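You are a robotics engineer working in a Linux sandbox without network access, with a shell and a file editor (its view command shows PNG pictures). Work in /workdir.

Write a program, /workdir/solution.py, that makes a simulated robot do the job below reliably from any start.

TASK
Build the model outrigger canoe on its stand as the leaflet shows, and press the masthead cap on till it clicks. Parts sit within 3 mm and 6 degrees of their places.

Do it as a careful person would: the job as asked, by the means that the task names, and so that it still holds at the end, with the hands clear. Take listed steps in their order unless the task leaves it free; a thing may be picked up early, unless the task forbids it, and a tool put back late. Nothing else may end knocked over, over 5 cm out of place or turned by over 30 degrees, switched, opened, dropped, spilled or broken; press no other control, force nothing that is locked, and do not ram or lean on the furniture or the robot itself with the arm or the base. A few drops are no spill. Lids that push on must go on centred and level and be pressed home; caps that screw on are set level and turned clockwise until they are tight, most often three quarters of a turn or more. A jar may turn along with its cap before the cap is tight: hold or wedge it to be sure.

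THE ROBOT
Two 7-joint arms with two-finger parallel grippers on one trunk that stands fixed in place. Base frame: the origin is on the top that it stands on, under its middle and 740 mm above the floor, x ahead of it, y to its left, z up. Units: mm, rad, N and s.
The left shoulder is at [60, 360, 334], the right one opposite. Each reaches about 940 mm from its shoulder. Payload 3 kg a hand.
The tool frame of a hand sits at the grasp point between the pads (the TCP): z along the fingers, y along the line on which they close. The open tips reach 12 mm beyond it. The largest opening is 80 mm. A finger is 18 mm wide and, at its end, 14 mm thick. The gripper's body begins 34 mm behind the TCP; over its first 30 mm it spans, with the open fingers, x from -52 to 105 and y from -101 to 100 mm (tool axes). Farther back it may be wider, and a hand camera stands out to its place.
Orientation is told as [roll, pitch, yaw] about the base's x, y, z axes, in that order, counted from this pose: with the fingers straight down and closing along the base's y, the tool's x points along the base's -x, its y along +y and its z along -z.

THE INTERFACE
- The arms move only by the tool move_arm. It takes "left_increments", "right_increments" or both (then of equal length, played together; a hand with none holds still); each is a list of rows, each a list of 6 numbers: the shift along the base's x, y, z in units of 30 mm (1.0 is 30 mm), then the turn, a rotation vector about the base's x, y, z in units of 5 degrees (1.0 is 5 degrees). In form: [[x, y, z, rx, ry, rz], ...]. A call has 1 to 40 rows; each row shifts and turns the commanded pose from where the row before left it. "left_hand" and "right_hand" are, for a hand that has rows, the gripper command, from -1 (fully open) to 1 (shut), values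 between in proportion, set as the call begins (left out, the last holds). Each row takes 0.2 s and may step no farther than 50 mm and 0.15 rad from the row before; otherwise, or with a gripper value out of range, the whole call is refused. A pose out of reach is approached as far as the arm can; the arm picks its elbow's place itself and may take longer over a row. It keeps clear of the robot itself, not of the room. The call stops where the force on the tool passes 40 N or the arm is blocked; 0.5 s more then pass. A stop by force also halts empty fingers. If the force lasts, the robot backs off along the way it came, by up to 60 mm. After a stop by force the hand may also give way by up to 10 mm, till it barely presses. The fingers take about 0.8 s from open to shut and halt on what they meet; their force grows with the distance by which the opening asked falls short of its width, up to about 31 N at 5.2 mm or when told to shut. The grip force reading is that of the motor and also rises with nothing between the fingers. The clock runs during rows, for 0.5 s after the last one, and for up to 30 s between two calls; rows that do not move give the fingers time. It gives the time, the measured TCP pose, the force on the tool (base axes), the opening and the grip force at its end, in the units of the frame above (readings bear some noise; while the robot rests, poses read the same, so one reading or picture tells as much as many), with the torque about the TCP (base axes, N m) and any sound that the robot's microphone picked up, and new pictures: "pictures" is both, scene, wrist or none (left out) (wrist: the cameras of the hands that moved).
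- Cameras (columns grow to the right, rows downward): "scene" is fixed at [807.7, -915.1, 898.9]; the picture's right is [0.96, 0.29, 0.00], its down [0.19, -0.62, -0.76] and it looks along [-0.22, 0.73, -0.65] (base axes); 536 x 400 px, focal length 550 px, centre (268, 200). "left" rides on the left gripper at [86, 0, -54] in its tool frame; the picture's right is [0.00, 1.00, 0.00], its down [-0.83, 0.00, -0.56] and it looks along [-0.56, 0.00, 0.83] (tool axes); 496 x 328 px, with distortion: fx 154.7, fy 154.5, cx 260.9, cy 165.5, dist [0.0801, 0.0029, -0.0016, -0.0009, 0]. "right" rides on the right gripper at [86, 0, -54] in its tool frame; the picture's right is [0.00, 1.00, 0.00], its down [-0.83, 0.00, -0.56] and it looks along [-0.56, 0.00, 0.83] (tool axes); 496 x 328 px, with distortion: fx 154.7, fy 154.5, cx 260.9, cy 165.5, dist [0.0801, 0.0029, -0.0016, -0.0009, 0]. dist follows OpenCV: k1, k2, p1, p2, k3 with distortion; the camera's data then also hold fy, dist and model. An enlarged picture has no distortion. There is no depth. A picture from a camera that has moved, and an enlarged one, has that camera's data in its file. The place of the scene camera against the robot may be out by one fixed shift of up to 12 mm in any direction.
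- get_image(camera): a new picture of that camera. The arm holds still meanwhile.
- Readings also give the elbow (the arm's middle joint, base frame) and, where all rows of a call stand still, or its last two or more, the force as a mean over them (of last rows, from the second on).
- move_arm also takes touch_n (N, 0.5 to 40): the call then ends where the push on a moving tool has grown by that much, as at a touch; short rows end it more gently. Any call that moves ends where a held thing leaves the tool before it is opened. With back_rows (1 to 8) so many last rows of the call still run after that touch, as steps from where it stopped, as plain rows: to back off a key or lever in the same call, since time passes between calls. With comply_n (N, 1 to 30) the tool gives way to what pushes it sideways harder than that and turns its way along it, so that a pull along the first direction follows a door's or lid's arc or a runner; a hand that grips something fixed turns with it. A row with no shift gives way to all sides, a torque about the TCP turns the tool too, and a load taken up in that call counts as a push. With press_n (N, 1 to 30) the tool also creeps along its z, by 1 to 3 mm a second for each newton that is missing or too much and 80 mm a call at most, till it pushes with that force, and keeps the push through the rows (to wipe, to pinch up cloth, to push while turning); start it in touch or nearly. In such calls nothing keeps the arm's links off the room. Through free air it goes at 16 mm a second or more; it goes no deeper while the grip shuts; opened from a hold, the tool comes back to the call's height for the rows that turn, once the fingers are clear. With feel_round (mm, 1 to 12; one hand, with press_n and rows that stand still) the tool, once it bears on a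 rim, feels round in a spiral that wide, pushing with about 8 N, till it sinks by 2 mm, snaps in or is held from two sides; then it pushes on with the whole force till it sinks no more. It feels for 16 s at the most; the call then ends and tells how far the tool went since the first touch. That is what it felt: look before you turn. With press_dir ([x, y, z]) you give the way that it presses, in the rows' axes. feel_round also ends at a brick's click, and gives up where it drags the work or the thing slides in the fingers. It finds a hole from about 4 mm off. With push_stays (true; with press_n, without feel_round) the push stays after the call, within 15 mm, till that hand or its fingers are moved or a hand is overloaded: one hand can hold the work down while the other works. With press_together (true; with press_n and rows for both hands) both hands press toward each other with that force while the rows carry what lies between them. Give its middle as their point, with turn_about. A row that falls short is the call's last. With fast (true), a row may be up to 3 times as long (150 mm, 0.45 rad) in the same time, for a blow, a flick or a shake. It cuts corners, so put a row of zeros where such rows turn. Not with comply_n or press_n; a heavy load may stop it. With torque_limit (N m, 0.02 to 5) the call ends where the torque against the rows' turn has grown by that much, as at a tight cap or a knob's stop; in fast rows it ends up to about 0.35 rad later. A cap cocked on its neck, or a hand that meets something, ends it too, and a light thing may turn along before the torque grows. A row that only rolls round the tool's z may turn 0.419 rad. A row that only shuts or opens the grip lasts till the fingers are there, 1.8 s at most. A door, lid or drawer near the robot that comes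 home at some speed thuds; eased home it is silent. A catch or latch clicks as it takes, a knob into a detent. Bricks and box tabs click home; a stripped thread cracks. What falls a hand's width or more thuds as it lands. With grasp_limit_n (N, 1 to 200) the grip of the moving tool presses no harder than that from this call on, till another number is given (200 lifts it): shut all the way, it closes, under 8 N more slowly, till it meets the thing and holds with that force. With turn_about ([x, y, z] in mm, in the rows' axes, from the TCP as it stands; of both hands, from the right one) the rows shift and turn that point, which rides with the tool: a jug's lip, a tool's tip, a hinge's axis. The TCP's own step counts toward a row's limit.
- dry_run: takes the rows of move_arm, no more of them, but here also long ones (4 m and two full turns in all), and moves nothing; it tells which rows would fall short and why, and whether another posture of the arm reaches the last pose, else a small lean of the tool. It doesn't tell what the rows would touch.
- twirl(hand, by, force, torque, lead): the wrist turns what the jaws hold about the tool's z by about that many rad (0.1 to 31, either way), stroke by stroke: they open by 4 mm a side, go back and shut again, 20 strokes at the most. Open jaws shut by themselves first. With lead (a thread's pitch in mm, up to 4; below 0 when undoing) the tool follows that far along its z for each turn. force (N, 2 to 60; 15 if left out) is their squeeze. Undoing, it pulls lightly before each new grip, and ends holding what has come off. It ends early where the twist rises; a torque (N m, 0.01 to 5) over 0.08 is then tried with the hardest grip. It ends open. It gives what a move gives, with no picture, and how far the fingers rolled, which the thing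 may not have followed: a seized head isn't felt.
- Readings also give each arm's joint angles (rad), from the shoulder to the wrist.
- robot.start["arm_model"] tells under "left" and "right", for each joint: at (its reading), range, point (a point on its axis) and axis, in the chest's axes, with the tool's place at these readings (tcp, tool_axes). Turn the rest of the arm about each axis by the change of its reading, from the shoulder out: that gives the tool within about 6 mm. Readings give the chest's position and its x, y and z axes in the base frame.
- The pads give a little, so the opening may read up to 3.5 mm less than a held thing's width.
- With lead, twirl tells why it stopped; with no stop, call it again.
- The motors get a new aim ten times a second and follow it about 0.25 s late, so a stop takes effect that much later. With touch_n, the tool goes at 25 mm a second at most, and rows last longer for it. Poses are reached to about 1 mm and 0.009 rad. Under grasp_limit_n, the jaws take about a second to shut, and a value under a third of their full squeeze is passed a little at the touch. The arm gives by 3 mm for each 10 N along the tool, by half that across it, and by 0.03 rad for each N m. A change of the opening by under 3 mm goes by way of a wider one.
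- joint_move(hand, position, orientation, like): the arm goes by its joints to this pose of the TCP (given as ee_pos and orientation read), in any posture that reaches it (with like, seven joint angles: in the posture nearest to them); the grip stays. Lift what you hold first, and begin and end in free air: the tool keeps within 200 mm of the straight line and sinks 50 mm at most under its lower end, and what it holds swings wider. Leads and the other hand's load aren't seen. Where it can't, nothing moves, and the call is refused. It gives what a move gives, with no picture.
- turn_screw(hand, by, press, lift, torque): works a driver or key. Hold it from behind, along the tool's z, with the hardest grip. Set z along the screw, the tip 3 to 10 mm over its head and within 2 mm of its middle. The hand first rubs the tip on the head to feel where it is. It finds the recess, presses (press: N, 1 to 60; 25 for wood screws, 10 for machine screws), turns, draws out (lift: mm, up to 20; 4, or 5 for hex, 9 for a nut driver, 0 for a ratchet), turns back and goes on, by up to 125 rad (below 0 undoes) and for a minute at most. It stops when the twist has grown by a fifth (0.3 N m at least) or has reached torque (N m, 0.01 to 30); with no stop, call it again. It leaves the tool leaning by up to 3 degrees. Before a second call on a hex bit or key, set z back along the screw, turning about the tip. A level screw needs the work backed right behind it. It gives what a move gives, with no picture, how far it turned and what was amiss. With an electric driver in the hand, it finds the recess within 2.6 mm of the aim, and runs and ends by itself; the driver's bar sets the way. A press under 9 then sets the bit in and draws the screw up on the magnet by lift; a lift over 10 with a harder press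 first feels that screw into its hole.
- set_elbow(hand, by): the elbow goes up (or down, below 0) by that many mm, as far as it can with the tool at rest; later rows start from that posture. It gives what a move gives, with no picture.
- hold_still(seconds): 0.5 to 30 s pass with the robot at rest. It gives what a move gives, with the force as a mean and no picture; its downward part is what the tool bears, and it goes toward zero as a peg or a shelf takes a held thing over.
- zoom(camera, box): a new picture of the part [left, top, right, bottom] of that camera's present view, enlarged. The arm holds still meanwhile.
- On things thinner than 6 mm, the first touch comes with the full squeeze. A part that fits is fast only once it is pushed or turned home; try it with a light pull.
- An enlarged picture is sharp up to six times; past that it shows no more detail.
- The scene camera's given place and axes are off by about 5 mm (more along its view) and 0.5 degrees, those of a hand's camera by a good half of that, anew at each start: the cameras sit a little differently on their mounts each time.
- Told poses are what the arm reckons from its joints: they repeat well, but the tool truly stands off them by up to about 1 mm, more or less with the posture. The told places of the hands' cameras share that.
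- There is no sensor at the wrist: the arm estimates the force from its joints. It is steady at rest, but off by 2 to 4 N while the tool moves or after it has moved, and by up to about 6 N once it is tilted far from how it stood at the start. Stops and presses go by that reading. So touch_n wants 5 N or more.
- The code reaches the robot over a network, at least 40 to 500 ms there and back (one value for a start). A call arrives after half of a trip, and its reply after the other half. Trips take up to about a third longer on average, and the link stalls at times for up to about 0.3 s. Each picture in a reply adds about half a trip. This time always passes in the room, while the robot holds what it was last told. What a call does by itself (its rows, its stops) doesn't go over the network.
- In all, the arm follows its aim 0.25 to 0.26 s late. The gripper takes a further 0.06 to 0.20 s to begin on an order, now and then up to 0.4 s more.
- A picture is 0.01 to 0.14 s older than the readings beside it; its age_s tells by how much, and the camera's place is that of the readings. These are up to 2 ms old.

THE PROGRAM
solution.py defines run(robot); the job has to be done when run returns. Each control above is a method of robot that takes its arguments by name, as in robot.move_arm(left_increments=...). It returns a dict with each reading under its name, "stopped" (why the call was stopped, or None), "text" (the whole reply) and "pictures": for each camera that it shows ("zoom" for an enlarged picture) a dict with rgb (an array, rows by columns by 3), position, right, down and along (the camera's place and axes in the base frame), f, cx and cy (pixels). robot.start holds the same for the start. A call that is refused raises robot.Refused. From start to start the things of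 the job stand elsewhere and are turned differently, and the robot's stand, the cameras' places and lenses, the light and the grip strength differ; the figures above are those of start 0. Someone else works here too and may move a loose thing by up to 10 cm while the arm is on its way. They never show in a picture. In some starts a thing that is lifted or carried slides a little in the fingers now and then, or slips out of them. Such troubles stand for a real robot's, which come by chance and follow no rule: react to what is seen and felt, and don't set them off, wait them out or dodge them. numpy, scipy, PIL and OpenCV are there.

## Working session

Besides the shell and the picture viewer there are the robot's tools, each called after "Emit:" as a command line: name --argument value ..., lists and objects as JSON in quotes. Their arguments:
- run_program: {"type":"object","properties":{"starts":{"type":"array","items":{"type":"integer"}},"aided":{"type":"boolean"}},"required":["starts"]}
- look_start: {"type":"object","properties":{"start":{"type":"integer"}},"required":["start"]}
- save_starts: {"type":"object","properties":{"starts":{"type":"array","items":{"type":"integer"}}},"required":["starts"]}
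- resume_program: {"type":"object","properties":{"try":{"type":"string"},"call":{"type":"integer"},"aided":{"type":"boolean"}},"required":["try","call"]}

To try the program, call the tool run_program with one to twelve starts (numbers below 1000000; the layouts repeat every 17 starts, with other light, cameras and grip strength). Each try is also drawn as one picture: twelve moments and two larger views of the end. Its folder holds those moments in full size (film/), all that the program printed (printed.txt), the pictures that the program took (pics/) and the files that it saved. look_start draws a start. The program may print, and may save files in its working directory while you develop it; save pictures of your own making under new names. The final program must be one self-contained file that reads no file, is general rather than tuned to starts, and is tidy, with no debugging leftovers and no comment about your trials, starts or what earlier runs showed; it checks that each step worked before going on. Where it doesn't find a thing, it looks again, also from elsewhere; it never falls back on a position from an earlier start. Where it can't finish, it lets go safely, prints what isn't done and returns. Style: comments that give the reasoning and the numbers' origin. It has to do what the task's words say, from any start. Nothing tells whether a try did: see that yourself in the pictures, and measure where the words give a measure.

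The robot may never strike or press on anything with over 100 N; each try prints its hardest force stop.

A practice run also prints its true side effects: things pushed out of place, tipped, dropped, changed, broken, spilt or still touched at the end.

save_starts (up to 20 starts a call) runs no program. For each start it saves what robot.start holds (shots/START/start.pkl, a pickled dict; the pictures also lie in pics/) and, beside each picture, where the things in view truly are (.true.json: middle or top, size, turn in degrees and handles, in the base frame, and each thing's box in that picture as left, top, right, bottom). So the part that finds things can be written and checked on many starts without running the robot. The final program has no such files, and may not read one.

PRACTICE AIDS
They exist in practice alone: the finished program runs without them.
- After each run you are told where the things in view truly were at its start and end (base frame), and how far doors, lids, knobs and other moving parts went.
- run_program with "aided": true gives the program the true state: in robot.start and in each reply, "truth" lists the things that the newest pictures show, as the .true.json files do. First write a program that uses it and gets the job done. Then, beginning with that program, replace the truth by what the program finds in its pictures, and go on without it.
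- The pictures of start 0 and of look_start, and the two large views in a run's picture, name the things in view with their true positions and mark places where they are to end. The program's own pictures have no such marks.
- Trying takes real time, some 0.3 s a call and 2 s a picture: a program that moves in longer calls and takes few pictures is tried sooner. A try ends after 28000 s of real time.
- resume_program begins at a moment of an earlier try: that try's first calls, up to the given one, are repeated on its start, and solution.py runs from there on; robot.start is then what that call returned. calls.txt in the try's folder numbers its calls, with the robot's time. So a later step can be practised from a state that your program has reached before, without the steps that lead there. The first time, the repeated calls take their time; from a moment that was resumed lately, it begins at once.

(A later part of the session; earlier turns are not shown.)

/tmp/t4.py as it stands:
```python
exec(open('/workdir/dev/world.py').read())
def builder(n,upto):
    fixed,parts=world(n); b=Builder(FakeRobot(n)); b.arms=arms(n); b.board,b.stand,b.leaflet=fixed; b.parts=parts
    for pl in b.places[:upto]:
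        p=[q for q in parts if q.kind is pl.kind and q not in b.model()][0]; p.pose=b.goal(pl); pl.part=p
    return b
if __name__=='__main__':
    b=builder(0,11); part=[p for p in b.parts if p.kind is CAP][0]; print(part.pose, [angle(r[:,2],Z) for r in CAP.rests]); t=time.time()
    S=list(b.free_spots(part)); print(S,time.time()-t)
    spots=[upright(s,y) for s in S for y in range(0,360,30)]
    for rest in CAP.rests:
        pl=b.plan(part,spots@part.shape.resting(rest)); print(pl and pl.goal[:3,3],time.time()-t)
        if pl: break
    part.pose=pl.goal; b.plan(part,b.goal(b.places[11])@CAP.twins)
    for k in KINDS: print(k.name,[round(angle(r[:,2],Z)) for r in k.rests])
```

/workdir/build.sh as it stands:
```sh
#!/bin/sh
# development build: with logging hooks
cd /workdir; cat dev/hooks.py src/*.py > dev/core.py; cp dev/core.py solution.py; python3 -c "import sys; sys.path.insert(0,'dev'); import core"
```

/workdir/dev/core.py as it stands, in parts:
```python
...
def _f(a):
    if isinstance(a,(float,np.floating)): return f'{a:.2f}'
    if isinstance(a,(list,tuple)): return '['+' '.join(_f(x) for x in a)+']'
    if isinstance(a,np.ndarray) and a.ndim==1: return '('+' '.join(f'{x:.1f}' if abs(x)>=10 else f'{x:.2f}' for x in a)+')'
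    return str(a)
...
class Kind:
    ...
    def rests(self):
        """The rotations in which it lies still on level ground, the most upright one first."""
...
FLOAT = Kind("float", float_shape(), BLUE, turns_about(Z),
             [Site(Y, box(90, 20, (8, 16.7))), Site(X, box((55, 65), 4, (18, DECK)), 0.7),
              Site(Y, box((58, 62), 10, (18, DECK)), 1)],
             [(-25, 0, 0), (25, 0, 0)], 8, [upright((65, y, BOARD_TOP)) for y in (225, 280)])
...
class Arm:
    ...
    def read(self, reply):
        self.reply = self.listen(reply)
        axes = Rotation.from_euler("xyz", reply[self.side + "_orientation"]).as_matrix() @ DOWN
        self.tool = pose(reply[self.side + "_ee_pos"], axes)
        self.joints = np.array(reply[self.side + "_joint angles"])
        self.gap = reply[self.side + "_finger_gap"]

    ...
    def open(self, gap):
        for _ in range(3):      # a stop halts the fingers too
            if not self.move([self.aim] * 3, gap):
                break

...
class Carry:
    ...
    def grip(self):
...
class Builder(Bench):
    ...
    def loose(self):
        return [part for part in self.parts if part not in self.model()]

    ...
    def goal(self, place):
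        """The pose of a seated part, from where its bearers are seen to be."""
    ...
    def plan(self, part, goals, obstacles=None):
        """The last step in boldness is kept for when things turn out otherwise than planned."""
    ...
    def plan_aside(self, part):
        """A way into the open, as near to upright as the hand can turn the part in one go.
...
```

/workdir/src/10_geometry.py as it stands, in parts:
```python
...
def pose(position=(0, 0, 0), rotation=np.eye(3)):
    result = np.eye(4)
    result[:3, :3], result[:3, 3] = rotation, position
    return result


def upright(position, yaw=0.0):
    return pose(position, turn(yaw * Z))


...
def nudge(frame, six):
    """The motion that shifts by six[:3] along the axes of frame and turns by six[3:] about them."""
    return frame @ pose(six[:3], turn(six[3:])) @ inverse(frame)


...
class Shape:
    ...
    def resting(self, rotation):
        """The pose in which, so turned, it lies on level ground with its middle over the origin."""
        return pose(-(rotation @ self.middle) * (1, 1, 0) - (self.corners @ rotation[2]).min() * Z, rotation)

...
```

Emit:
run_program --starts '[102,222,342,462,582,702,826,948,1069,1199,1316,1439]'

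```text
start 102: the program ran to its end; ended at 1277 s after 830 calls; force stops 0; side effects: none; picture: runs/023_start102/film.png
truly, at the start (base frame, mm): canoe hull middle [335.0, -47.0, 42.0], turned 90.0 degrees; outrigger float middle [520.0, 235.0, 41.0], turned 180.0 degrees; cross boom middle [525.0, -245.0, 24.0], turned 180.0 degrees; outrigger float middle [524.0, 440.0, 29.0], turned -158.0 degrees; cross boom middle [525.0, -295.0, 24.0], turned 180.0 degrees; mast block middle [387.0, -318.0, 21.0], turned 15.0 degrees; stern seat middle [451.0, -339.0, 17.0], turned 151.0 degrees; canoe rudder middle [325.0, -265.0, 51.0], turned 90.0 degrees; canoe tiller middle [585.0, -150.0, 26.0], turned 90.0 degrees; canoe mast middle [525.0, 342.0, 93.0], turned 90.0 degrees; lateen sail middle [337.0, 255.0, 112.0], turned 90.0 degrees; masthead cap middle [403.0, 417.0, 8.0], turned -8.0 degrees; model stand middle [510.0, 10.0, 33.0], turned 90.0 degrees; canoe work board middle [455.0, 10.0, 66.0], turned 90.0 degrees
truly, at the end (base frame, mm): canoe hull middle [510.0, 12.0, 54.0], turned 90.0 degrees; outrigger float middle [590.0, 10.0, 53.0], turned -90.0 degrees; cross boom middle [510.0, -51.0, 73.0], turned 180.0 degrees; outrigger float middle [430.0, 10.0, 53.0], turned 90.0 degrees; cross boom middle [510.0, 70.0, 73.0], turned 180.0 degrees; mast block middle [510.0, 17.0, 77.0], turned 90.0 degrees; stern seat middle [510.0, -90.0, 73.0], turned 90.0 degrees; canoe rudder middle [509.0, -159.0, 71.0], turned 90.0 degrees; canoe tiller middle [509.0, -125.0, 94.0], turned 90.0 degrees; canoe mast middle [507.0, 14.0, 149.0], turned 89.0 degrees; lateen sail middle [502.0, 12.0, 202.0], turned 90.0 degrees; masthead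 cap middle [504.0, 10.0, 228.0], turned -55.0 degrees
the fingers met something on their way to the seat
the fingers met something on their way to the seat
no grip on the seat suited its place, so it was laid down anew
no grip on the cap suited its place, so it was laid down anew
The canoe is built and its cap has clicked.

start 222: the program ran to its end; ended at 1182 s after 778 calls; force stops 0; side effects: none; picture: runs/023_start222/film.png
truly, at the start (base frame, mm): canoe hull middle [435.0, -97.0, 42.0], turned 90.0 degrees; outrigger float middle [620.0, 185.0, 41.0], turned 180.0 degrees; cross boom middle [625.0, -295.0, 24.0], turned 180.0 degrees; outrigger float middle [612.0, 336.0, 29.0], turned -4.0 degrees; cross boom middle [625.0, -345.0, 24.0], turned 180.0 degrees; mast block middle [450.0, -385.0, 21.0], turned -147.0 degrees; stern seat middle [370.0, -352.0, 12.0], turned 113.0 degrees; canoe rudder middle [425.0, -315.0, 51.0], turned 90.0 degrees; canoe tiller middle [685.0, -199.0, 26.0], turned 90.0 degrees; canoe mast middle [625.0, 292.0, 93.0], turned 90.0 degrees; lateen sail middle [437.0, 205.0, 112.0], turned 90.0 degrees; masthead cap middle [538.0, 236.0, 21.0], turned 125.0 degrees; model stand middle [610.0, -40.0, 33.0], turned 90.0 degrees; canoe work board middle [555.0, -40.0, 66.0], turned 90.0 degrees; canoe leaflet middle [248.0, 1.0, 133.0], turned 88.0 degrees
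truly, at the end (base frame, mm): canoe hull middle [610.0, -37.0, 54.0], turned 90.0 degrees; outrigger float middle [690.0, -40.0, 53.0], turned -90.0 degrees; cross boom middle [609.0, -100.0, 73.0], turned -180.0 degrees; outrigger float middle [530.0, -40.0, 53.0], turned 90.0 degrees; cross boom middle [610.0, 20.0, 73.0], turned -180.0 degrees; mast block middle [609.0, -33.0, 77.0], turned -90.0 degrees; stern seat middle [609.0, -139.0, 73.0], turned 90.0 degrees; canoe rudder middle [609.0, -209.0, 71.0], turned 90.0 degrees; canoe tiller middle [609.0, -175.0, 94.0], turned 90.0 degrees; canoe mast middle [607.0, -37.0, 149.0], turned 90.0 degrees; lateen sail middle [601.0, -40.0, 202.0], turned 92.0 degrees; masthead cap middle [603.0, -41.0, 228.0], turned 124.0 degrees
truly, parts that move: yellow box front wall turns from 90 (shut) to 0 (open) degrees: -0 at the start, -0 to -0 on the way, -0 at the end
the mast block has slipped out of the fingers
The canoe is built and its cap has clicked.

start 342: the program ran to its end; ended at 1746 s after 1057 calls; force stops 0; side effects: none; picture: runs/023_start342/film.png
truly, at the start (base frame, mm): canoe hull middle [435.0, -197.0, 42.0], turned 90.0 degrees; outrigger float middle [647.0, 308.0, 10.0], turned -138.0 degrees; cross boom middle [625.0, -395.0, 24.0], turned 180.0 degrees; outrigger float middle [620.0, 140.0, 41.0], turned 180.0 degrees; cross boom middle [625.0, -445.0, 24.0], turned 180.0 degrees; mast block middle [533.0, -525.0, 9.0], turned -4.0 degrees; stern seat middle [368.0, -490.0, 11.0], turned 113.0 degrees; canoe rudder middle [425.0, -415.0, 51.0], turned 90.0 degrees; canoe tiller middle [685.0, -299.0, 26.0], turned 90.0 degrees; canoe mast middle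 [625.0, 192.0, 93.0], turned 90.0 degrees; lateen sail middle [437.0, 105.0, 112.0], turned 90.0 degrees; masthead cap middle [542.0, 216.0, 21.0], turned 34.0 degrees; model stand middle [610.0, -140.0, 33.0], turned 90.0 degrees; canoe work board middle [555.0, -140.0, 66.0], turned 90.0 degrees; canoe leaflet middle [270.0, -173.0, 133.0], turned 91.0 degrees
truly, at the end (base frame, mm): canoe hull middle [610.0, -137.0, 54.0], turned 90.0 degrees; outrigger float middle [530.0, -140.0, 53.0], turned -90.0 degrees; cross boom middle [610.0, -200.0, 73.0], turned -180.0 degrees; outrigger float middle [690.0, -140.0, 53.0], turned 90.0 degrees; cross boom middle [610.0, -80.0, 73.0], turned -180.0 degrees; mast block middle [610.0, -132.0, 77.0], turned -90.0 degrees; stern seat middle [610.0, -239.0, 73.0], turned -90.0 degrees; canoe rudder middle [610.0, -308.0, 71.0], turned 90.0 degrees; canoe tiller middle [610.0, -275.0, 94.0], turned 90.0 degrees; canoe mast middle [608.0, -136.0, 149.0], turned 89.0 degrees; lateen sail middle [602.0, -140.0, 202.0], turned 91.0 degrees; masthead cap middle [605.0, -141.0, 228.0], turned -140.0 degrees; canoe leaflet middle [270.0, -173.0, 133.0], turned 91.0 degrees
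truly, parts that move: yellow box front wall turns from 90 (shut) to 0 (open) degrees: -0 at the start, -0 to -0 on the way, -0 at the end; yellow box left front ear turns from 90 (shut) to 0 (open) degrees: -0 at the start, -0 to -0 on the way, -0 at the end; yellow box wall top turns from 90 (shut) to 0 (open) degrees: -0 at the start, -0 to -0 on the way, -0 at the end
no grip on the float suited its place, so it was laid down anew
no grip on the float suited its place, so it was laid down anew
no grip on the float suited its place, so it was laid down anew
no grip on the float suited its place, so it was laid down anew
no grip on the float suited its place, so it was laid down anew
no grip on the float suited its place, so it was laid down anew
no grip on the float suited its place, so it was laid down anew
the mast block has slipped out of the fingers
The canoe is built and its cap has clicked.

start 462: the program ran to its end; ended at 1061 s after 715 calls; force stops 0; side effects: none; picture: runs/023_start462/film.png
truly, at the start (base frame, mm): canoe hull middle [435.0, -47.0, 42.0], turned 90.0 degrees; outrigger float middle [620.0, 235.0, 41.0], turned 180.0 degrees; cross boom middle [625.0, -245.0, 24.0], turned 180.0 degrees; outrigger float middle [620.0, 290.0, 41.0], turned 180.0 degrees; cross boom middle [625.0, -295.0, 24.0], turned 180.0 degrees; mast block middle [457.0, -359.0, 18.0], turned -117.0 degrees; stern seat middle [546.0, -197.0, 17.0], turned -145.0 degrees; canoe rudder middle [425.0, -265.0, 51.0], turned 90.0 degrees; canoe tiller middle [685.0, -149.0, 26.0], turned 90.0 degrees; canoe mast middle [625.0, 342.0, 93.0], turned 90.0 degrees; lateen sail middle [437.0, 255.0, 112.0], turned 90.0 degrees; masthead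 cap middle [686.0, 416.0, 7.0], turned 39.0 degrees; model stand middle [610.0, 10.0, 33.0], turned 90.0 degrees; canoe work board middle [555.0, 10.0, 66.0], turned 90.0 degrees; canoe leaflet middle [261.0, 24.0, 133.0], turned 88.0 degrees
truly, at the end (base frame, mm): canoe hull middle [610.0, 13.0, 54.0], turned 90.0 degrees; outrigger float middle [690.0, 10.0, 53.0], turned -90.0 degrees; cross boom middle [610.0, -49.0, 73.0], turned -180.0 degrees; outrigger float middle [530.0, 10.0, 53.0], turned -90.0 degrees; cross boom middle [610.0, 71.0, 73.0], turned -180.0 degrees; mast block middle [611.0, 18.0, 77.0], turned -90.0 degrees; stern seat middle [610.0, -89.0, 73.0], turned -90.0 degrees; canoe rudder middle [610.0, -158.0, 71.0], turned 90.0 degrees; canoe tiller middle [611.0, -124.0, 94.0], turned 90.0 degrees; canoe mast middle [608.0, 14.0, 149.0], turned 88.0 degrees; lateen sail middle [602.0, 12.0, 202.0], turned 89.0 degrees; masthead cap middle [605.0, 10.0, 228.0], turned 2.0 degrees
The canoe is built and its cap has clicked.

start 582: the program ran to its end; ended at 1392 s after 731 calls; force stops 0; side effects: none; picture: runs/023_start582/film.png
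truly, at the start (base frame, mm): canoe hull middle [349.0, -147.0, 42.0], turned -87.0 degrees; outrigger float middle [570.0, 135.0, 41.0], turned 180.0 degrees; cross boom middle [575.0, -345.0, 24.0], turned 180.0 degrees; outrigger float middle [570.0, 190.0, 41.0], turned 180.0 degrees; cross boom middle [575.0, -395.0, 24.0], turned 180.0 degrees; mast block middle [526.0, -469.0, 16.0], turned -145.0 degrees; stern seat middle [552.0, -291.0, 17.0], turned -55.0 degrees; canoe rudder middle [375.0, -365.0, 51.0], turned 90.0 degrees; canoe tiller middle [635.0, -249.0, 26.0], turned 90.0 degrees; canoe mast middle [575.0, 242.0, 93.0], turned 90.0 degrees; lateen sail middle [387.0, 155.0, 112.0], turned 90.0 degrees; masthead cap middle [434.0, -56.0, 21.0], turned 72.0 degrees; model stand middle [560.0, -90.0, 33.0], turned 90.0 degrees; canoe work board middle [505.0, -90.0, 66.0], turned 90.0 degrees
truly, at the end (base frame, mm): canoe hull middle [560.0, -88.0, 54.0], turned 90.0 degrees; outrigger float middle [640.0, -90.0, 53.0], turned -90.0 degrees; cross boom middle [561.0, -150.0, 73.0], turned -180.0 degrees; outrigger float middle [480.0, -90.0, 53.0], turned -90.0 degrees; cross boom middle [560.0, -30.0, 73.0], turned -180.0 degrees; mast block middle [561.0, -83.0, 77.0], turned -90.0 degrees; stern seat middle [561.0, -190.0, 73.0], turned -90.0 degrees; canoe rudder middle [561.0, -259.0, 71.0], turned 90.0 degrees; canoe tiller middle [561.0, -225.0, 94.0], turned 90.0 degrees; canoe mast middle [558.0, -86.0, 149.0], turned 91.0 degrees; lateen sail middle [553.0, -89.0, 202.0], turned 91.0 degrees; masthead cap middle [555.0, -90.0, 228.0], turned 11.0 degrees
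The canoe is built and its cap has clicked.

start 702: the program ran to its end; ended at 1475 s after 763 calls; force stops 0; side effects: none; picture: runs/023_start702/film.png
truly, at the start (base frame, mm): canoe hull middle [435.0, -197.0, 42.0], turned 90.0 degrees; outrigger float middle [392.0, 143.0, 41.0], turned -88.0 degrees; cross boom middle [625.0, -395.0, 24.0], turned 180.0 degrees; outrigger float middle [705.0, 170.0, 41.0], turned 101.0 degrees; cross boom middle [625.0, -445.0, 24.0], turned 180.0 degrees; mast block middle [431.0, -507.0, 19.0], turned 100.0 degrees; stern seat middle [502.0, -333.0, 17.0], turned -111.0 degrees; canoe rudder middle [425.0, -415.0, 51.0], turned 90.0 degrees; canoe tiller middle [685.0, -299.0, 26.0], turned 90.0 degrees; canoe mast middle [625.0, 192.0, 93.0], turned 90.0 degrees; lateen sail middle [437.0, 105.0, 112.0], turned 90.0 degrees; masthead cap middle [488.0, -137.0, 21.0], turned -19.0 degrees; canoe work board middle [555.0, -140.0, 66.0], turned 90.0 degrees; model stand middle [610.0, -140.0, 33.0], turned 90.0 degrees; canoe leaflet middle [250.0, -118.0, 133.0], turned 85.0 degrees
truly, at the end (base frame, mm): canoe hull middle [610.0, -136.0, 54.0], turned 90.0 degrees; outrigger float middle [690.0, -139.0, 53.0], turned -90.0 degrees; cross boom middle [610.0, -200.0, 73.0], turned 180.0 degrees; outrigger float middle [530.0, -139.0, 53.0], turned 90.0 degrees; cross boom middle [611.0, -80.0, 73.0], turned -180.0 degrees; mast block middle [611.0, -132.0, 77.0], turned 90.0 degrees; stern seat middle [610.0, -238.0, 73.0], turned -90.0 degrees; canoe rudder middle [610.0, -308.0, 71.0], turned 90.0 degrees; canoe tiller middle [610.0, -274.0, 94.0], turned 90.0 degrees; canoe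 mast middle [608.0, -135.0, 149.0], turned 90.0 degrees; lateen sail middle [602.0, -137.0, 202.0], turned 92.0 degrees; masthead cap middle [604.0, -138.0, 228.0], turned 25.0 degrees; canoe leaflet middle [250.0, -118.0, 133.0], turned 85.0 degrees
The canoe is built and its cap has clicked.

start 826: the program ran to its end; ended at 1321 s after 759 calls; force stops 0; side effects: none; picture: runs/023_start826/film.png
truly, at the start (base frame, mm): canoe hull middle [435.0, -97.0, 42.0], turned 90.0 degrees; outrigger float middle [620.0, 185.0, 41.0], turned 180.0 degrees; cross boom middle [625.0, -295.0, 24.0], turned 180.0 degrees; outrigger float middle [620.0, 240.0, 41.0], turned 180.0 degrees; cross boom middle [625.0, -345.0, 24.0], turned 180.0 degrees; mast block middle [427.0, -395.0, 21.0], turned 104.0 degrees; stern seat middle [637.0, -244.0, 17.0], turned 39.0 degrees; canoe rudder middle [425.0, -315.0, 51.0], turned 90.0 degrees; canoe tiller middle [685.0, -199.0, 26.0], turned 90.0 degrees; canoe mast middle [625.0, 292.0, 93.0], turned 90.0 degrees; lateen sail middle [437.0, 205.0, 112.0], turned 90.0 degrees; masthead cap middle [697.0, 335.0, 9.0], turned -48.0 degrees; model stand middle [610.0, -40.0, 33.0], turned 90.0 degrees; canoe work board middle [555.0, -40.0, 66.0], turned 90.0 degrees; canoe leaflet middle [250.0, -72.0, 133.0], turned 96.0 degrees
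truly, at the end (base frame, mm): canoe hull middle [610.0, -37.0, 54.0], turned 90.0 degrees; outrigger float middle [690.0, -40.0, 53.0], turned -90.0 degrees; cross boom middle [610.0, -100.0, 73.0], turned -180.0 degrees; outrigger float middle [530.0, -40.0, 53.0], turned -90.0 degrees; cross boom middle [610.0, 20.0, 73.0], turned -180.0 degrees; mast block middle [610.0, -32.0, 77.0], turned 90.0 degrees; stern seat middle [609.0, -140.0, 73.0], turned 89.0 degrees; canoe rudder middle [609.0, -208.0, 71.0], turned 90.0 degrees; canoe tiller middle [610.0, -175.0, 94.0], turned 90.0 degrees; canoe mast middle [608.0, -35.0, 149.0], turned 89.0 degrees; lateen sail middle [602.0, -37.0, 202.0], turned 90.0 degrees; masthead cap middle [604.0, -39.0, 228.0], turned -84.0 degrees
the cap is no longer where it was
The canoe is built and its cap has clicked.

start 948: the program ran to its end; ended at 1141 s after 760 calls; force stops 0; side effects: none; picture: runs/023_start948/film.png
truly, at the start (base frame, mm): canoe hull middle [435.0, -47.0, 42.0], turned 90.0 degrees; outrigger float middle [620.0, 235.0, 41.0], turned 180.0 degrees; cross boom middle [625.0, -245.0, 24.0], turned 180.0 degrees; outrigger float middle [519.0, 398.0, 30.0], turned 61.0 degrees; cross boom middle [625.0, -295.0, 24.0], turned 180.0 degrees; mast block middle [416.0, -328.0, 21.0], turned 39.0 degrees; stern seat middle [567.0, -185.0, 17.0], turned -174.0 degrees; canoe rudder middle [425.0, -265.0, 51.0], turned 90.0 degrees; canoe tiller middle [685.0, -149.0, 26.0], turned 90.0 degrees; canoe mast middle [625.0, 342.0, 93.0], turned 90.0 degrees; lateen sail middle [437.0, 255.0, 112.0], turned 90.0 degrees; masthead cap middle [633.0, 383.0, 8.0], turned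 -176.0 degrees; model stand middle [610.0, 10.0, 33.0], turned 90.0 degrees; canoe work board middle [555.0, 10.0, 66.0], turned 90.0 degrees; canoe leaflet middle [255.0, -18.0, 133.0], turned 95.0 degrees
truly, at the end (base frame, mm): canoe hull middle [610.0, 13.0, 54.0], turned 90.0 degrees; outrigger float middle [690.0, 10.0, 53.0], turned -90.0 degrees; cross boom middle [610.0, -50.0, 73.0], turned -180.0 degrees; outrigger float middle [530.0, 10.0, 53.0], turned -90.0 degrees; cross boom middle [610.0, 70.0, 73.0], turned -180.0 degrees; mast block middle [610.0, 17.0, 77.0], turned 91.0 degrees; stern seat middle [610.0, -90.0, 73.0], turned -90.0 degrees; canoe rudder middle [610.0, -159.0, 71.0], turned 90.0 degrees; canoe tiller middle [610.0, -125.0, 94.0], turned 90.0 degrees; canoe mast middle [607.0, 14.0, 149.0], turned 90.0 degrees; lateen sail middle [602.0, 12.0, 202.0], turned 91.0 degrees; masthead cap middle [604.0, 10.0, 228.0], turned 20.0 degrees
truly, parts that move: yellow box inner wall turns from 90 (shut) to 0 (open) degrees: 0 at the start, 0 to 0 on the way, 0 at the end
there is no way to carry the cap
The canoe is built and its cap has clicked.

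start 1069: the program ran to its end; ended at 1205 s after 708 calls; force stops 0; side effects: none; picture: runs/023_start1069/film.png
truly, at the start (base frame, mm): canoe hull middle [435.0, -47.0, 42.0], turned 90.0 degrees; outrigger float middle [596.0, 420.0, 29.0], turned 154.0 degrees; cross boom middle [625.0, -245.0, 24.0], turned 180.0 degrees; outrigger float middle [620.0, 290.0, 41.0], turned 180.0 degrees; cross boom middle [625.0, -295.0, 24.0], turned 180.0 degrees; mast block middle [518.0, -357.0, 18.0], turned 164.0 degrees; stern seat middle [339.0, -312.0, 5.0], turned 94.0 degrees; canoe rudder middle [425.0, -265.0, 51.0], turned 90.0 degrees; canoe tiller middle [685.0, -149.0, 26.0], turned 90.0 degrees; canoe mast middle [625.0, 342.0, 93.0], turned 90.0 degrees; lateen sail middle [437.0, 255.0, 112.0], turned 90.0 degrees; masthead cap middle [579.0, 253.0, 21.0], turned -7.0 degrees; model stand middle [610.0, 10.0, 33.0], turned 90.0 degrees; canoe work board middle [555.0, 10.0, 66.0], turned 90.0 degrees; canoe leaflet middle [266.0, 4.0, 133.0], turned 91.0 degrees
truly, at the end (base frame, mm): canoe hull middle [611.0, 13.0, 54.0], turned 90.0 degrees; outrigger float middle [690.0, 11.0, 53.0], turned 90.0 degrees; cross boom middle [611.0, -50.0, 73.0], turned -180.0 degrees; outrigger float middle [530.0, 11.0, 53.0], turned -90.0 degrees; cross boom middle [610.0, 70.0, 73.0], turned -180.0 degrees; mast block middle [610.0, 18.0, 77.0], turned 90.0 degrees; stern seat middle [611.0, -89.0, 73.0], turned 90.0 degrees; canoe rudder middle [611.0, -158.0, 71.0], turned 90.0 degrees; canoe tiller middle [611.0, -125.0, 94.0], turned 90.0 degrees; canoe mast middle [607.0, 14.0, 149.0], turned 89.0 degrees; lateen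 sail middle [602.0, 12.0, 202.0], turned 91.0 degrees; masthead cap middle [604.0, 11.0, 228.0], turned -53.0 degrees
truly, parts that move: yellow box right front ear turns from 90 (shut) to 0 (open) degrees: -0 at the start, -0 to -0 on the way, -0 at the end; yellow box left front ear turns from 90 (shut) to 0 (open) degrees: -0 at the start, -0 to -0 on the way, -0 at the end
the right arm did not arrive: short by 85 mm and 0 degrees
The canoe is built and its cap has clicked.

start 1199: the program ran to its end; ended at 1608 s after 776 calls; force stops 0; side effects: none; picture: runs/023_start1199/film.png
truly, at the start (base frame, mm): canoe hull middle [435.0, -147.0, 42.0], turned 90.0 degrees; outrigger float middle [620.0, 135.0, 41.0], turned 180.0 degrees; cross boom middle [625.0, -345.0, 24.0], turned 180.0 degrees; outrigger float middle [620.0, 190.0, 41.0], turned 180.0 degrees; cross boom middle [625.0, -395.0, 24.0], turned 180.0 degrees; mast block middle [690.0, -462.0, 18.0], turned -33.0 degrees; stern seat middle [463.0, -460.0, 12.0], turned -97.0 degrees; canoe rudder middle [425.0, -365.0, 51.0], turned 90.0 degrees; canoe tiller middle [685.0, -250.0, 26.0], turned 90.0 degrees; canoe mast middle [625.0, 242.0, 93.0], turned 90.0 degrees; lateen sail middle [437.0, 155.0, 112.0], turned 90.0 degrees; masthead cap middle [684.0, 259.0, 21.0], turned 89.0 degrees; model stand middle [610.0, -90.0, 33.0], turned 90.0 degrees; canoe work board middle [555.0, -90.0, 66.0], turned 90.0 degrees
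truly, at the end (base frame, mm): canoe hull middle [611.0, -87.0, 54.0], turned 90.0 degrees; outrigger float middle [530.0, -90.0, 53.0], turned -90.0 degrees; cross boom middle [610.0, -150.0, 73.0], turned -180.0 degrees; outrigger float middle [690.0, -90.0, 53.0], turned 90.0 degrees; cross boom middle [611.0, -30.0, 73.0], turned -180.0 degrees; mast block middle [611.0, -82.0, 77.0], turned 90.0 degrees; stern seat middle [611.0, -189.0, 73.0], turned -90.0 degrees; canoe rudder middle [611.0, -258.0, 71.0], turned 90.0 degrees; canoe tiller middle [611.0, -225.0, 94.0], turned 90.0 degrees; canoe mast middle [608.0, -86.0, 149.0], turned 89.0 degrees; lateen sail middle [603.0, -89.0, 202.0], turned 92.0 degrees; masthead cap middle [605.0, -91.0, 228.0], turned 110.0 degrees
truly, parts that move: yellow box inner wall turns from 90 (shut) to 0 (open) degrees: 0 at the start, 0 to 0 on the way, 0 at the end
the mast block has slipped out of the fingers
the cap is no longer where it was
The canoe is built and its cap has clicked.

start 1316: the program ran to its end; ended at 1223 s after 734 calls; force stops 0; side effects: none; picture: runs/023_start1316/film.png
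truly, at the start (base frame, mm): canoe hull middle [385.0, -47.0, 42.0], turned 90.0 degrees; outrigger float middle [570.0, 235.0, 41.0], turned 180.0 degrees; cross boom middle [575.0, -245.0, 24.0], turned 180.0 degrees; outrigger float middle [488.0, 355.0, 41.0], turned -108.0 degrees; cross boom middle [575.0, -295.0, 24.0], turned 180.0 degrees; mast block middle [615.0, -362.0, 17.0], turned -19.0 degrees; stern seat middle [364.0, -405.0, 5.0], turned 130.0 degrees; canoe rudder middle [375.0, -265.0, 51.0], turned 90.0 degrees; canoe tiller middle [635.0, -149.0, 26.0], turned 90.0 degrees; canoe mast middle [575.0, 342.0, 93.0], turned 90.0 degrees; lateen sail middle [387.0, 255.0, 112.0], turned 90.0 degrees; masthead cap middle [684.0, -48.0, 9.0], turned -129.0 degrees; model stand middle [560.0, 10.0, 33.0], turned 90.0 degrees; canoe work board middle [505.0, 10.0, 66.0], turned 90.0 degrees
truly, at the end (base frame, mm): canoe hull middle [560.0, 13.0, 54.0], turned 90.0 degrees; outrigger float middle [640.0, 10.0, 53.0], turned -90.0 degrees; cross boom middle [561.0, 70.0, 73.0], turned 180.0 degrees; outrigger float middle [480.0, 10.0, 53.0], turned -90.0 degrees; cross boom middle [561.0, -50.0, 73.0], turned 180.0 degrees; mast block middle [560.0, 18.0, 77.0], turned 90.0 degrees; stern seat middle [561.0, -89.0, 73.0], turned 90.0 degrees; canoe rudder middle [561.0, -158.0, 71.0], turned 90.0 degrees; canoe tiller middle [561.0, -125.0, 94.0], turned 90.0 degrees; canoe mast middle [557.0, 14.0, 149.0], turned 88.0 degrees; lateen sail middle [552.0, 11.0, 202.0], turned 90.0 degrees; masthead cap middle [554.0, 10.0, 228.0], turned -130.0 degrees
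The canoe is built and its cap has clicked.

start 1439: the program ran to its end; ended at 1211 s after 703 calls; force stops 0; side effects: none; picture: runs/023_start1439/film.png
truly, at the start (base frame, mm): canoe hull middle [385.0, -47.0, 42.0], turned 90.0 degrees; outrigger float middle [570.0, 235.0, 41.0], turned 180.0 degrees; cross boom middle [575.0, -245.0, 24.0], turned 180.0 degrees; outrigger float middle [570.0, 290.0, 41.0], turned 180.0 degrees; cross boom middle [575.0, -295.0, 24.0], turned 180.0 degrees; mast block middle [523.0, -391.0, 9.0], turned -173.0 degrees; stern seat middle [437.0, -323.0, 17.0], turned -120.0 degrees; canoe rudder middle [375.0, -265.0, 51.0], turned 90.0 degrees; canoe tiller middle [635.0, -149.0, 26.0], turned 90.0 degrees; canoe mast middle [575.0, 342.0, 93.0], turned 90.0 degrees; lateen sail middle [387.0, 255.0, 112.0], turned 90.0 degrees; masthead cap middle [691.0, 304.0, 9.0], turned 34.0 degrees; model stand middle [560.0, 10.0, 33.0], turned 90.0 degrees; canoe work board middle [505.0, 10.0, 66.0], turned 90.0 degrees
truly, at the end (base frame, mm): canoe hull middle [560.0, 13.0, 54.0], turned 90.0 degrees; outrigger float middle [640.0, 10.0, 53.0], turned -90.0 degrees; cross boom middle [561.0, 70.0, 73.0], turned 180.0 degrees; outrigger float middle [480.0, 10.0, 53.0], turned -90.0 degrees; cross boom middle [560.0, -50.0, 73.0], turned 180.0 degrees; mast block middle [561.0, 17.0, 77.0], turned -90.0 degrees; stern seat middle [560.0, -90.0, 73.0], turned -90.0 degrees; canoe rudder middle [560.0, -158.0, 71.0], turned 90.0 degrees; canoe tiller middle [560.0, -125.0, 94.0], turned 90.0 degrees; canoe mast middle [558.0, 14.0, 149.0], turned 89.0 degrees; lateen sail middle [553.0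, 12.0, 202.0], turned 91.0 degrees; masthead cap middle [555.0, 11.0, 228.0], turned 49.0 degrees
truly, parts that move: yellow box inner wall turns from 90 (shut) to 0 (open) degrees: 0 at the start, 0 to 0 on the way, 0 at the end
The canoe is built and its cap has clicked.
```

View /workdir/runs/023_start342/film.png

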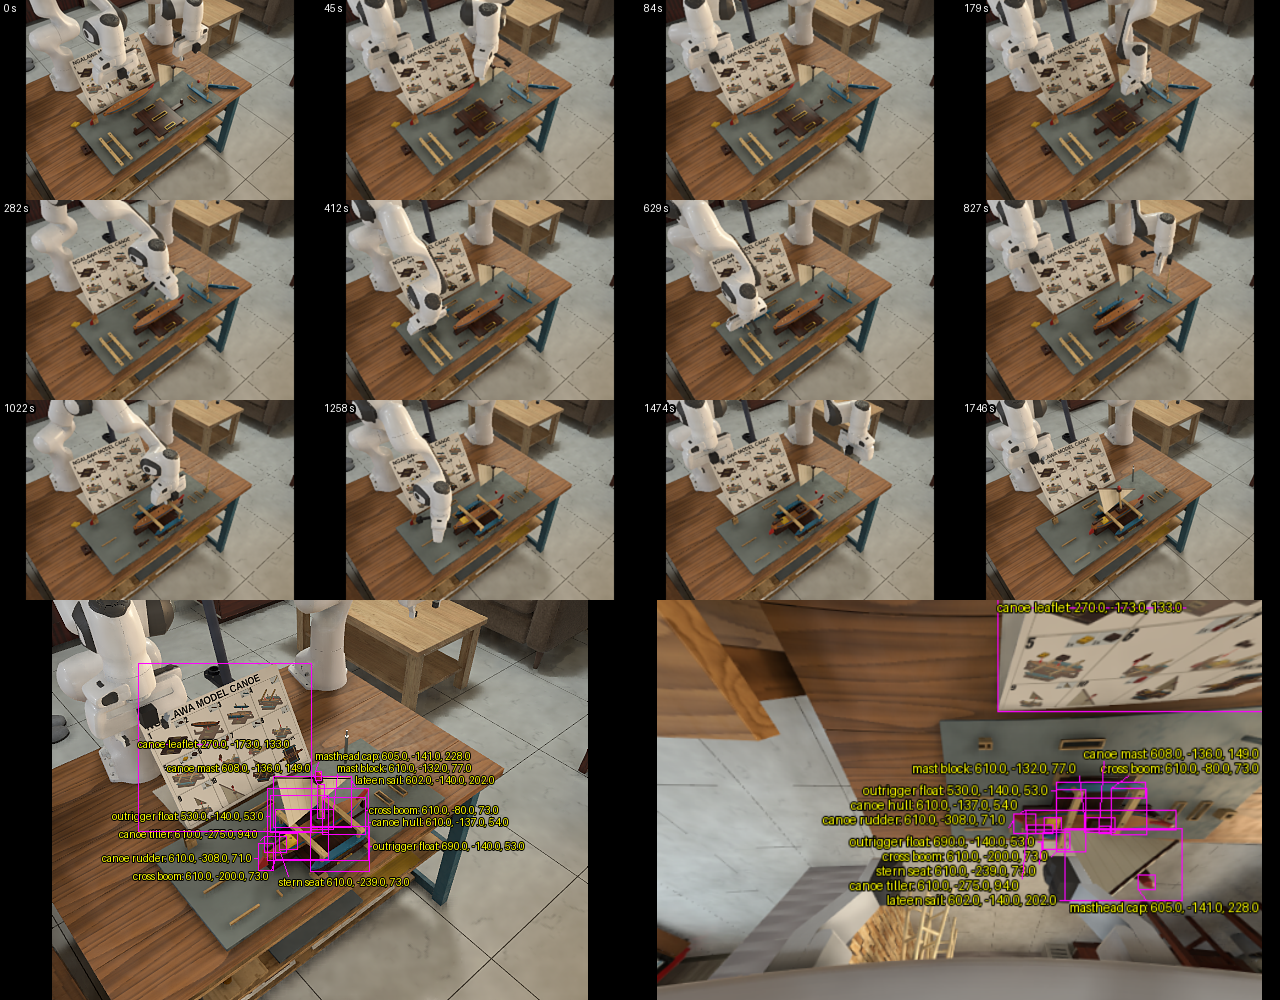

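```bash
cd /workdir && cp solution.py dev/final_023.py; ls runs/023_start342/pics | wc -l; ls runs/023_start342/pics | head -5; sed -n 60,200p runs/023_start342/calls.txt | awk '{printf "%s:%s ", $1, substr($4,1,1)} END {print ""}'
```

```text
542
000_left.json
000_left.png
000_right.json
000_right.png
000_scene.json
60:z 61:z 62:z 63:z 64:z 65:m 66:h 67:z 68:m 69:h 70:z 71:m 72:m 73:h 74:z 75:m 76:h 77:z 78:m 79:h 80:z 81:m 82:m 83:m 84:m 85:m 86:m 87:h 88:z 89:m 90:h 91:z 92:m 93:m 94:m 95:m 96:m 97:m 98:m 99:m 100:m 101:m 102:m 103:j 104:m 105:h 106:z 107:m 108:h 109:z 110:m 111:h 112:z 113:m 114:m 115:m 116:m 117:m 118:m 119:h 120:h 121:z 122:m 123:h 124:z 125:m 126:m 127:h 128:z 129:m 130:h 131:z 132:m 133:h 134:z 135:z 136:m 137:m 138:m 139:m 140:m 141:h 142:z 143:m 144:m 145:h 146:h 147:z 148:m 149:h 150:h 151:z 152:m 153:h 154:z 155:z 156:m 157:m 158:m 159:m 160:m 161:h 162:m 163:h 164:z 165:m 166:m 167:m 168:m 169:m 170:h 171:z 172:m 173:h 174:z 175:m 176:j 177:m 178:h 179:z 180:m 181:h 182:z 183:m 184:h 185:z 186:m 187:m 188:m 189:m 190:m 191:m 192:h 193:z 194:m 195:h 196:h 197:z 198:m 199:m 200:m 
```

```bash
cd /workdir && ls runs/023_start342/film; ls runs/023_start342/pics | grep png | sed -n 40,120p | tr '\n' ' '; python3 - <<'EOF'
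import cv2,glob,numpy as np
fs=sorted(glob.glob('/workdir/runs/023_start342/pics/*.png'))
fs=[f for f in fs if 170<=int(f.split('/')[-1].split('_')[0])<=420][:24] or fs[45:69]
ims=[cv2.putText(cv2.resize(cv2.imread(f),(250,165)),f.split('/')[-1][:10],(3,12),0,.4,(255,255,255)) for f in fs]
while len(ims)%6: ims.append(ims[0]*0)
cv2.imwrite('/workdir/pics/a.png',np.vstack([np.hstack(ims[i:i+6]) for i in range(0,len(ims),6)]))
EOF
```

```text
00_0s.png
01_45s.png
02_84s.png
03_179s.png
04_282s.png
05_412s.png
06_629s.png
07_827s.png
08_1022s.png
09_1258s.png
10_1474s.png
11_1746s.png
1032_zoom.png 1033_zoom.png 1034_zoom.png 1041_zoom.png 1042_zoom.png 1051_zoom.png 1054_zoom.png 1058_zoom.png 1061_zoom.png 1064_zoom.png 1072_zoom.png 1075_zoom.png 1080_zoom.png 1083_zoom.png 1086_zoom.png 1087_zoom.png 108_zoom.png 1100_zoom.png 1103_zoom.png 1106_zoom.png 1107_zoom.png 1108_zoom.png 1109_zoom.png 1110_zoom.png 1113_zoom.png 1114_zoom.png 1115_zoom.png 1116_zoom.png 1117_zoom.png 112_zoom.png 129_zoom.png 133_zoom.png 137_zoom.png 147_zoom.png 150_zoom.png 154_zoom.png 158_zoom.png 161_zoom.png 162_zoom.png 169_zoom.png 175_zoom.png 179_zoom.png 182_zoom.png 183_zoom.png 193_zoom.png 201_zoom.png 204_zoom.png 210_zoom.png 213_zoom.png 217_zoom.png 225_zoom.png 230_zoom.png 246_zoom.png 250_zoom.png 253_zoom.png 262_zoom.png 265_zoom.png 279_zoom.png 282_zoom.png 285_zoom.png 294_zoom.png 297_zoom.png 311_zoom.png 314_zoom.png 318_zoom.png 319_zoom.png 320_zoom.png 321_zoom.png 323_zoom.png 324_zoom.png 325_zoom.png 326_zoom.png 330_zoom.png 333_zoom.png 336_zoom.png 345_zoom.png 348_zoom.png 361_zoom.png 365_zoom.png 368_zoom.png 376_zoom.png 
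```

View /workdir/pics/a.png

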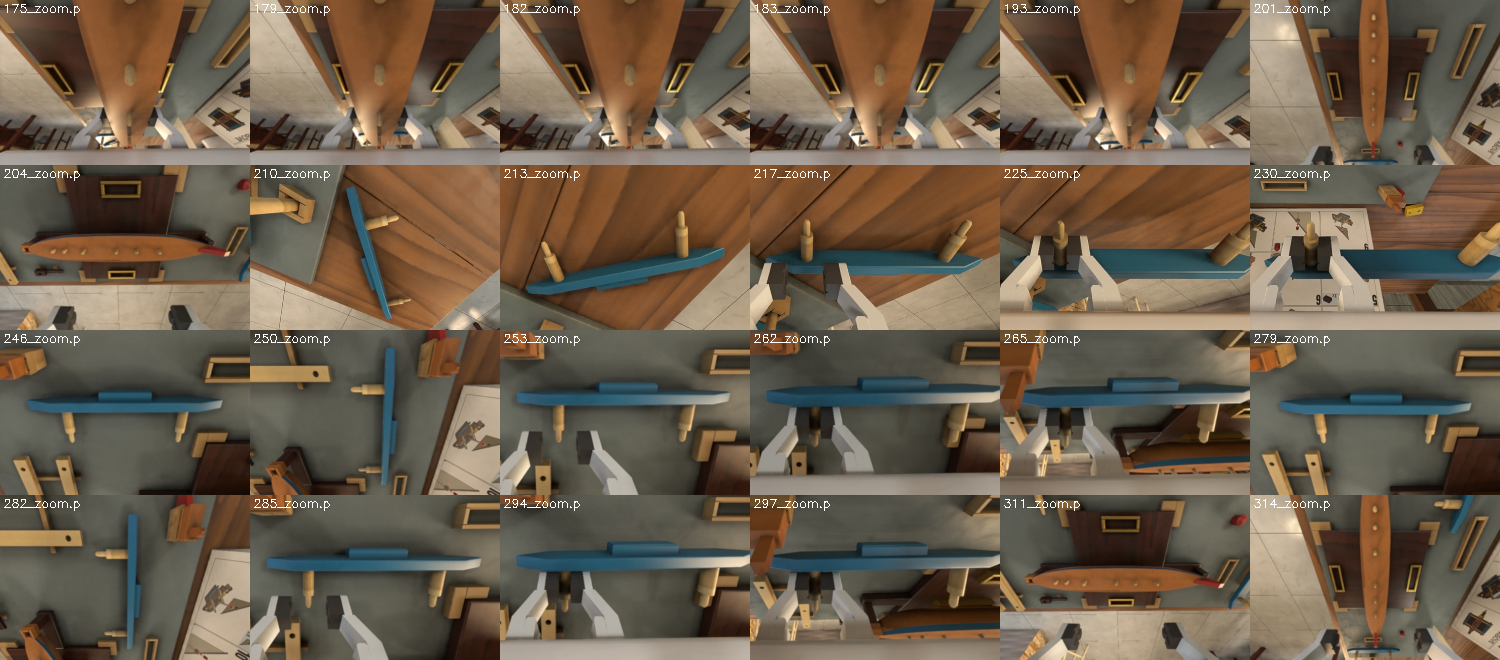

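```bash
cd /workdir && ./build.sh && sed -n '/^def builder/,/^if __name/p' /tmp/t4.py | head -30; cat > /tmp/f1.py <<'EOF'
exec(open('/tmp/t4.py').read().split("if __name__")[0])
core.log=lambda *a:print(*[hooks._f(x) for x in a])
b=builder(2,1); part=[p for p in b.loose() if p.kind is FLOAT and p.pose[2,2]<.5][0]
print(part.pose.round(2)); print([r[2].round(2) for r in FLOAT.rests])
G=np.concatenate([b.goal(p)@FLOAT.twins for p in b.places[1:3]])
for k in range(3):
    print('direct'); pl=b.plan(part,G)
    print('aside'); q=b.plan_aside(part); print(q.goal.round(2)); print(q.grip.round(2))
    part.has_lacked_room=True
    part.pose=pose(q.goal[:3,3]*(1,1,0)+(15,0,12))@upright((0,0,0),90)@FLOAT.shape.resting(FLOAT.rests[1]); print('lying',part.pose[:3,2].round(2))
    if part.pose[0,2]<0: part.pose=nudge(pose(part.middle),np.r_[0,0,0,0,0,180])@part.pose
    if k: break
EOF
timeout 500 python3 /tmp/f1.py 2>&1 | tail -n 50
```

```text
def builder(n,upto):
    fixed,parts=world(n); b=Builder(FakeRobot(n)); b.arms=arms(n); b.board,b.stand,b.leaflet=fixed; b.parts=parts
    for pl in b.places[:upto]:
        p=[q for q in parts if q.kind is pl.kind and q not in b.model()][0]; p.pose=b.goal(pl); pl.part=p
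    return b
if __name__=='__main__':
[[ -0.74   0.    -0.67 666.07]
 [ -0.67  -0.     0.74 286.82]
 [  0.     1.     0.    10.  ]
 [  0.     0.     0.     1.  ]]
[array([0., 0., 1.]), array([-0.  , -0.86,  0.51]), array([0., 1., 0.])]
direct
aside
plan left float cost 3.64 grip (60.0 -7.27 28.9) 10.00 26.00 26.00 [-48.00 (0.00 22.5 -0.00)] [-0.00 (-0.00 53.0 -0.00)] high 207.91 caution 1 legs 1 1 tries 8 136
[[  0.    -0.51  -0.86 472.57]
 [  1.     0.     0.   -95.  ]
 [  0.    -0.86   0.51  16.56]
 [  0.     0.     0.     1.  ]]
[[ 0.    1.    0.   60.  ]
 [-0.38  0.    0.92 -7.27]
 [ 0.92  0.    0.38 28.85]
 [ 0.    0.    0.    1.  ]]
lying [-0.86  0.    0.51]
direct
plan right float cost 2.93 grip (60.0 7.15 36.8) 10.00 26.00 26.00 [-0.00 (-0.00 37.0 -0.00)] [-0.00 (0.00 -22.5 0.00)] high 130.64 caution 1 legs 1 1 tries 4 67
aside
plan right float cost 2.78 grip (60.0 -1.50 32.6) 10.00 26.00 26.00 [-0.00 (-0.00 29.5 -0.00)] [60.00 (-0.00 -30.0 0.00)] high 84.63 caution 1 legs 1 1 tries 1 1
plan right float cost 1.23 grip (-33.8 0.00 22.0) 20.00 36.00 36.00 [150.00 (-0.00 -0.00 0.00)] [90.00 (0.00 -0.00 0.00)] high 115.00 caution 1 legs 1 1 tries 1 196
[[   0.87    0.5     0.    481.  ]
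 [  -0.5     0.87    0.   -320.  ]
 [   0.      0.      1.     12.  ]
 [   0.      0.      0.      1.  ]]
[[ 0.   -1.    0.   60.  ]
 [-0.87  0.    0.5  -1.5 ]
 [-0.5   0.   -0.87 32.6 ]
 [ 0.    0.    0.    1.  ]]
lying [-0.86  0.    0.51]
```

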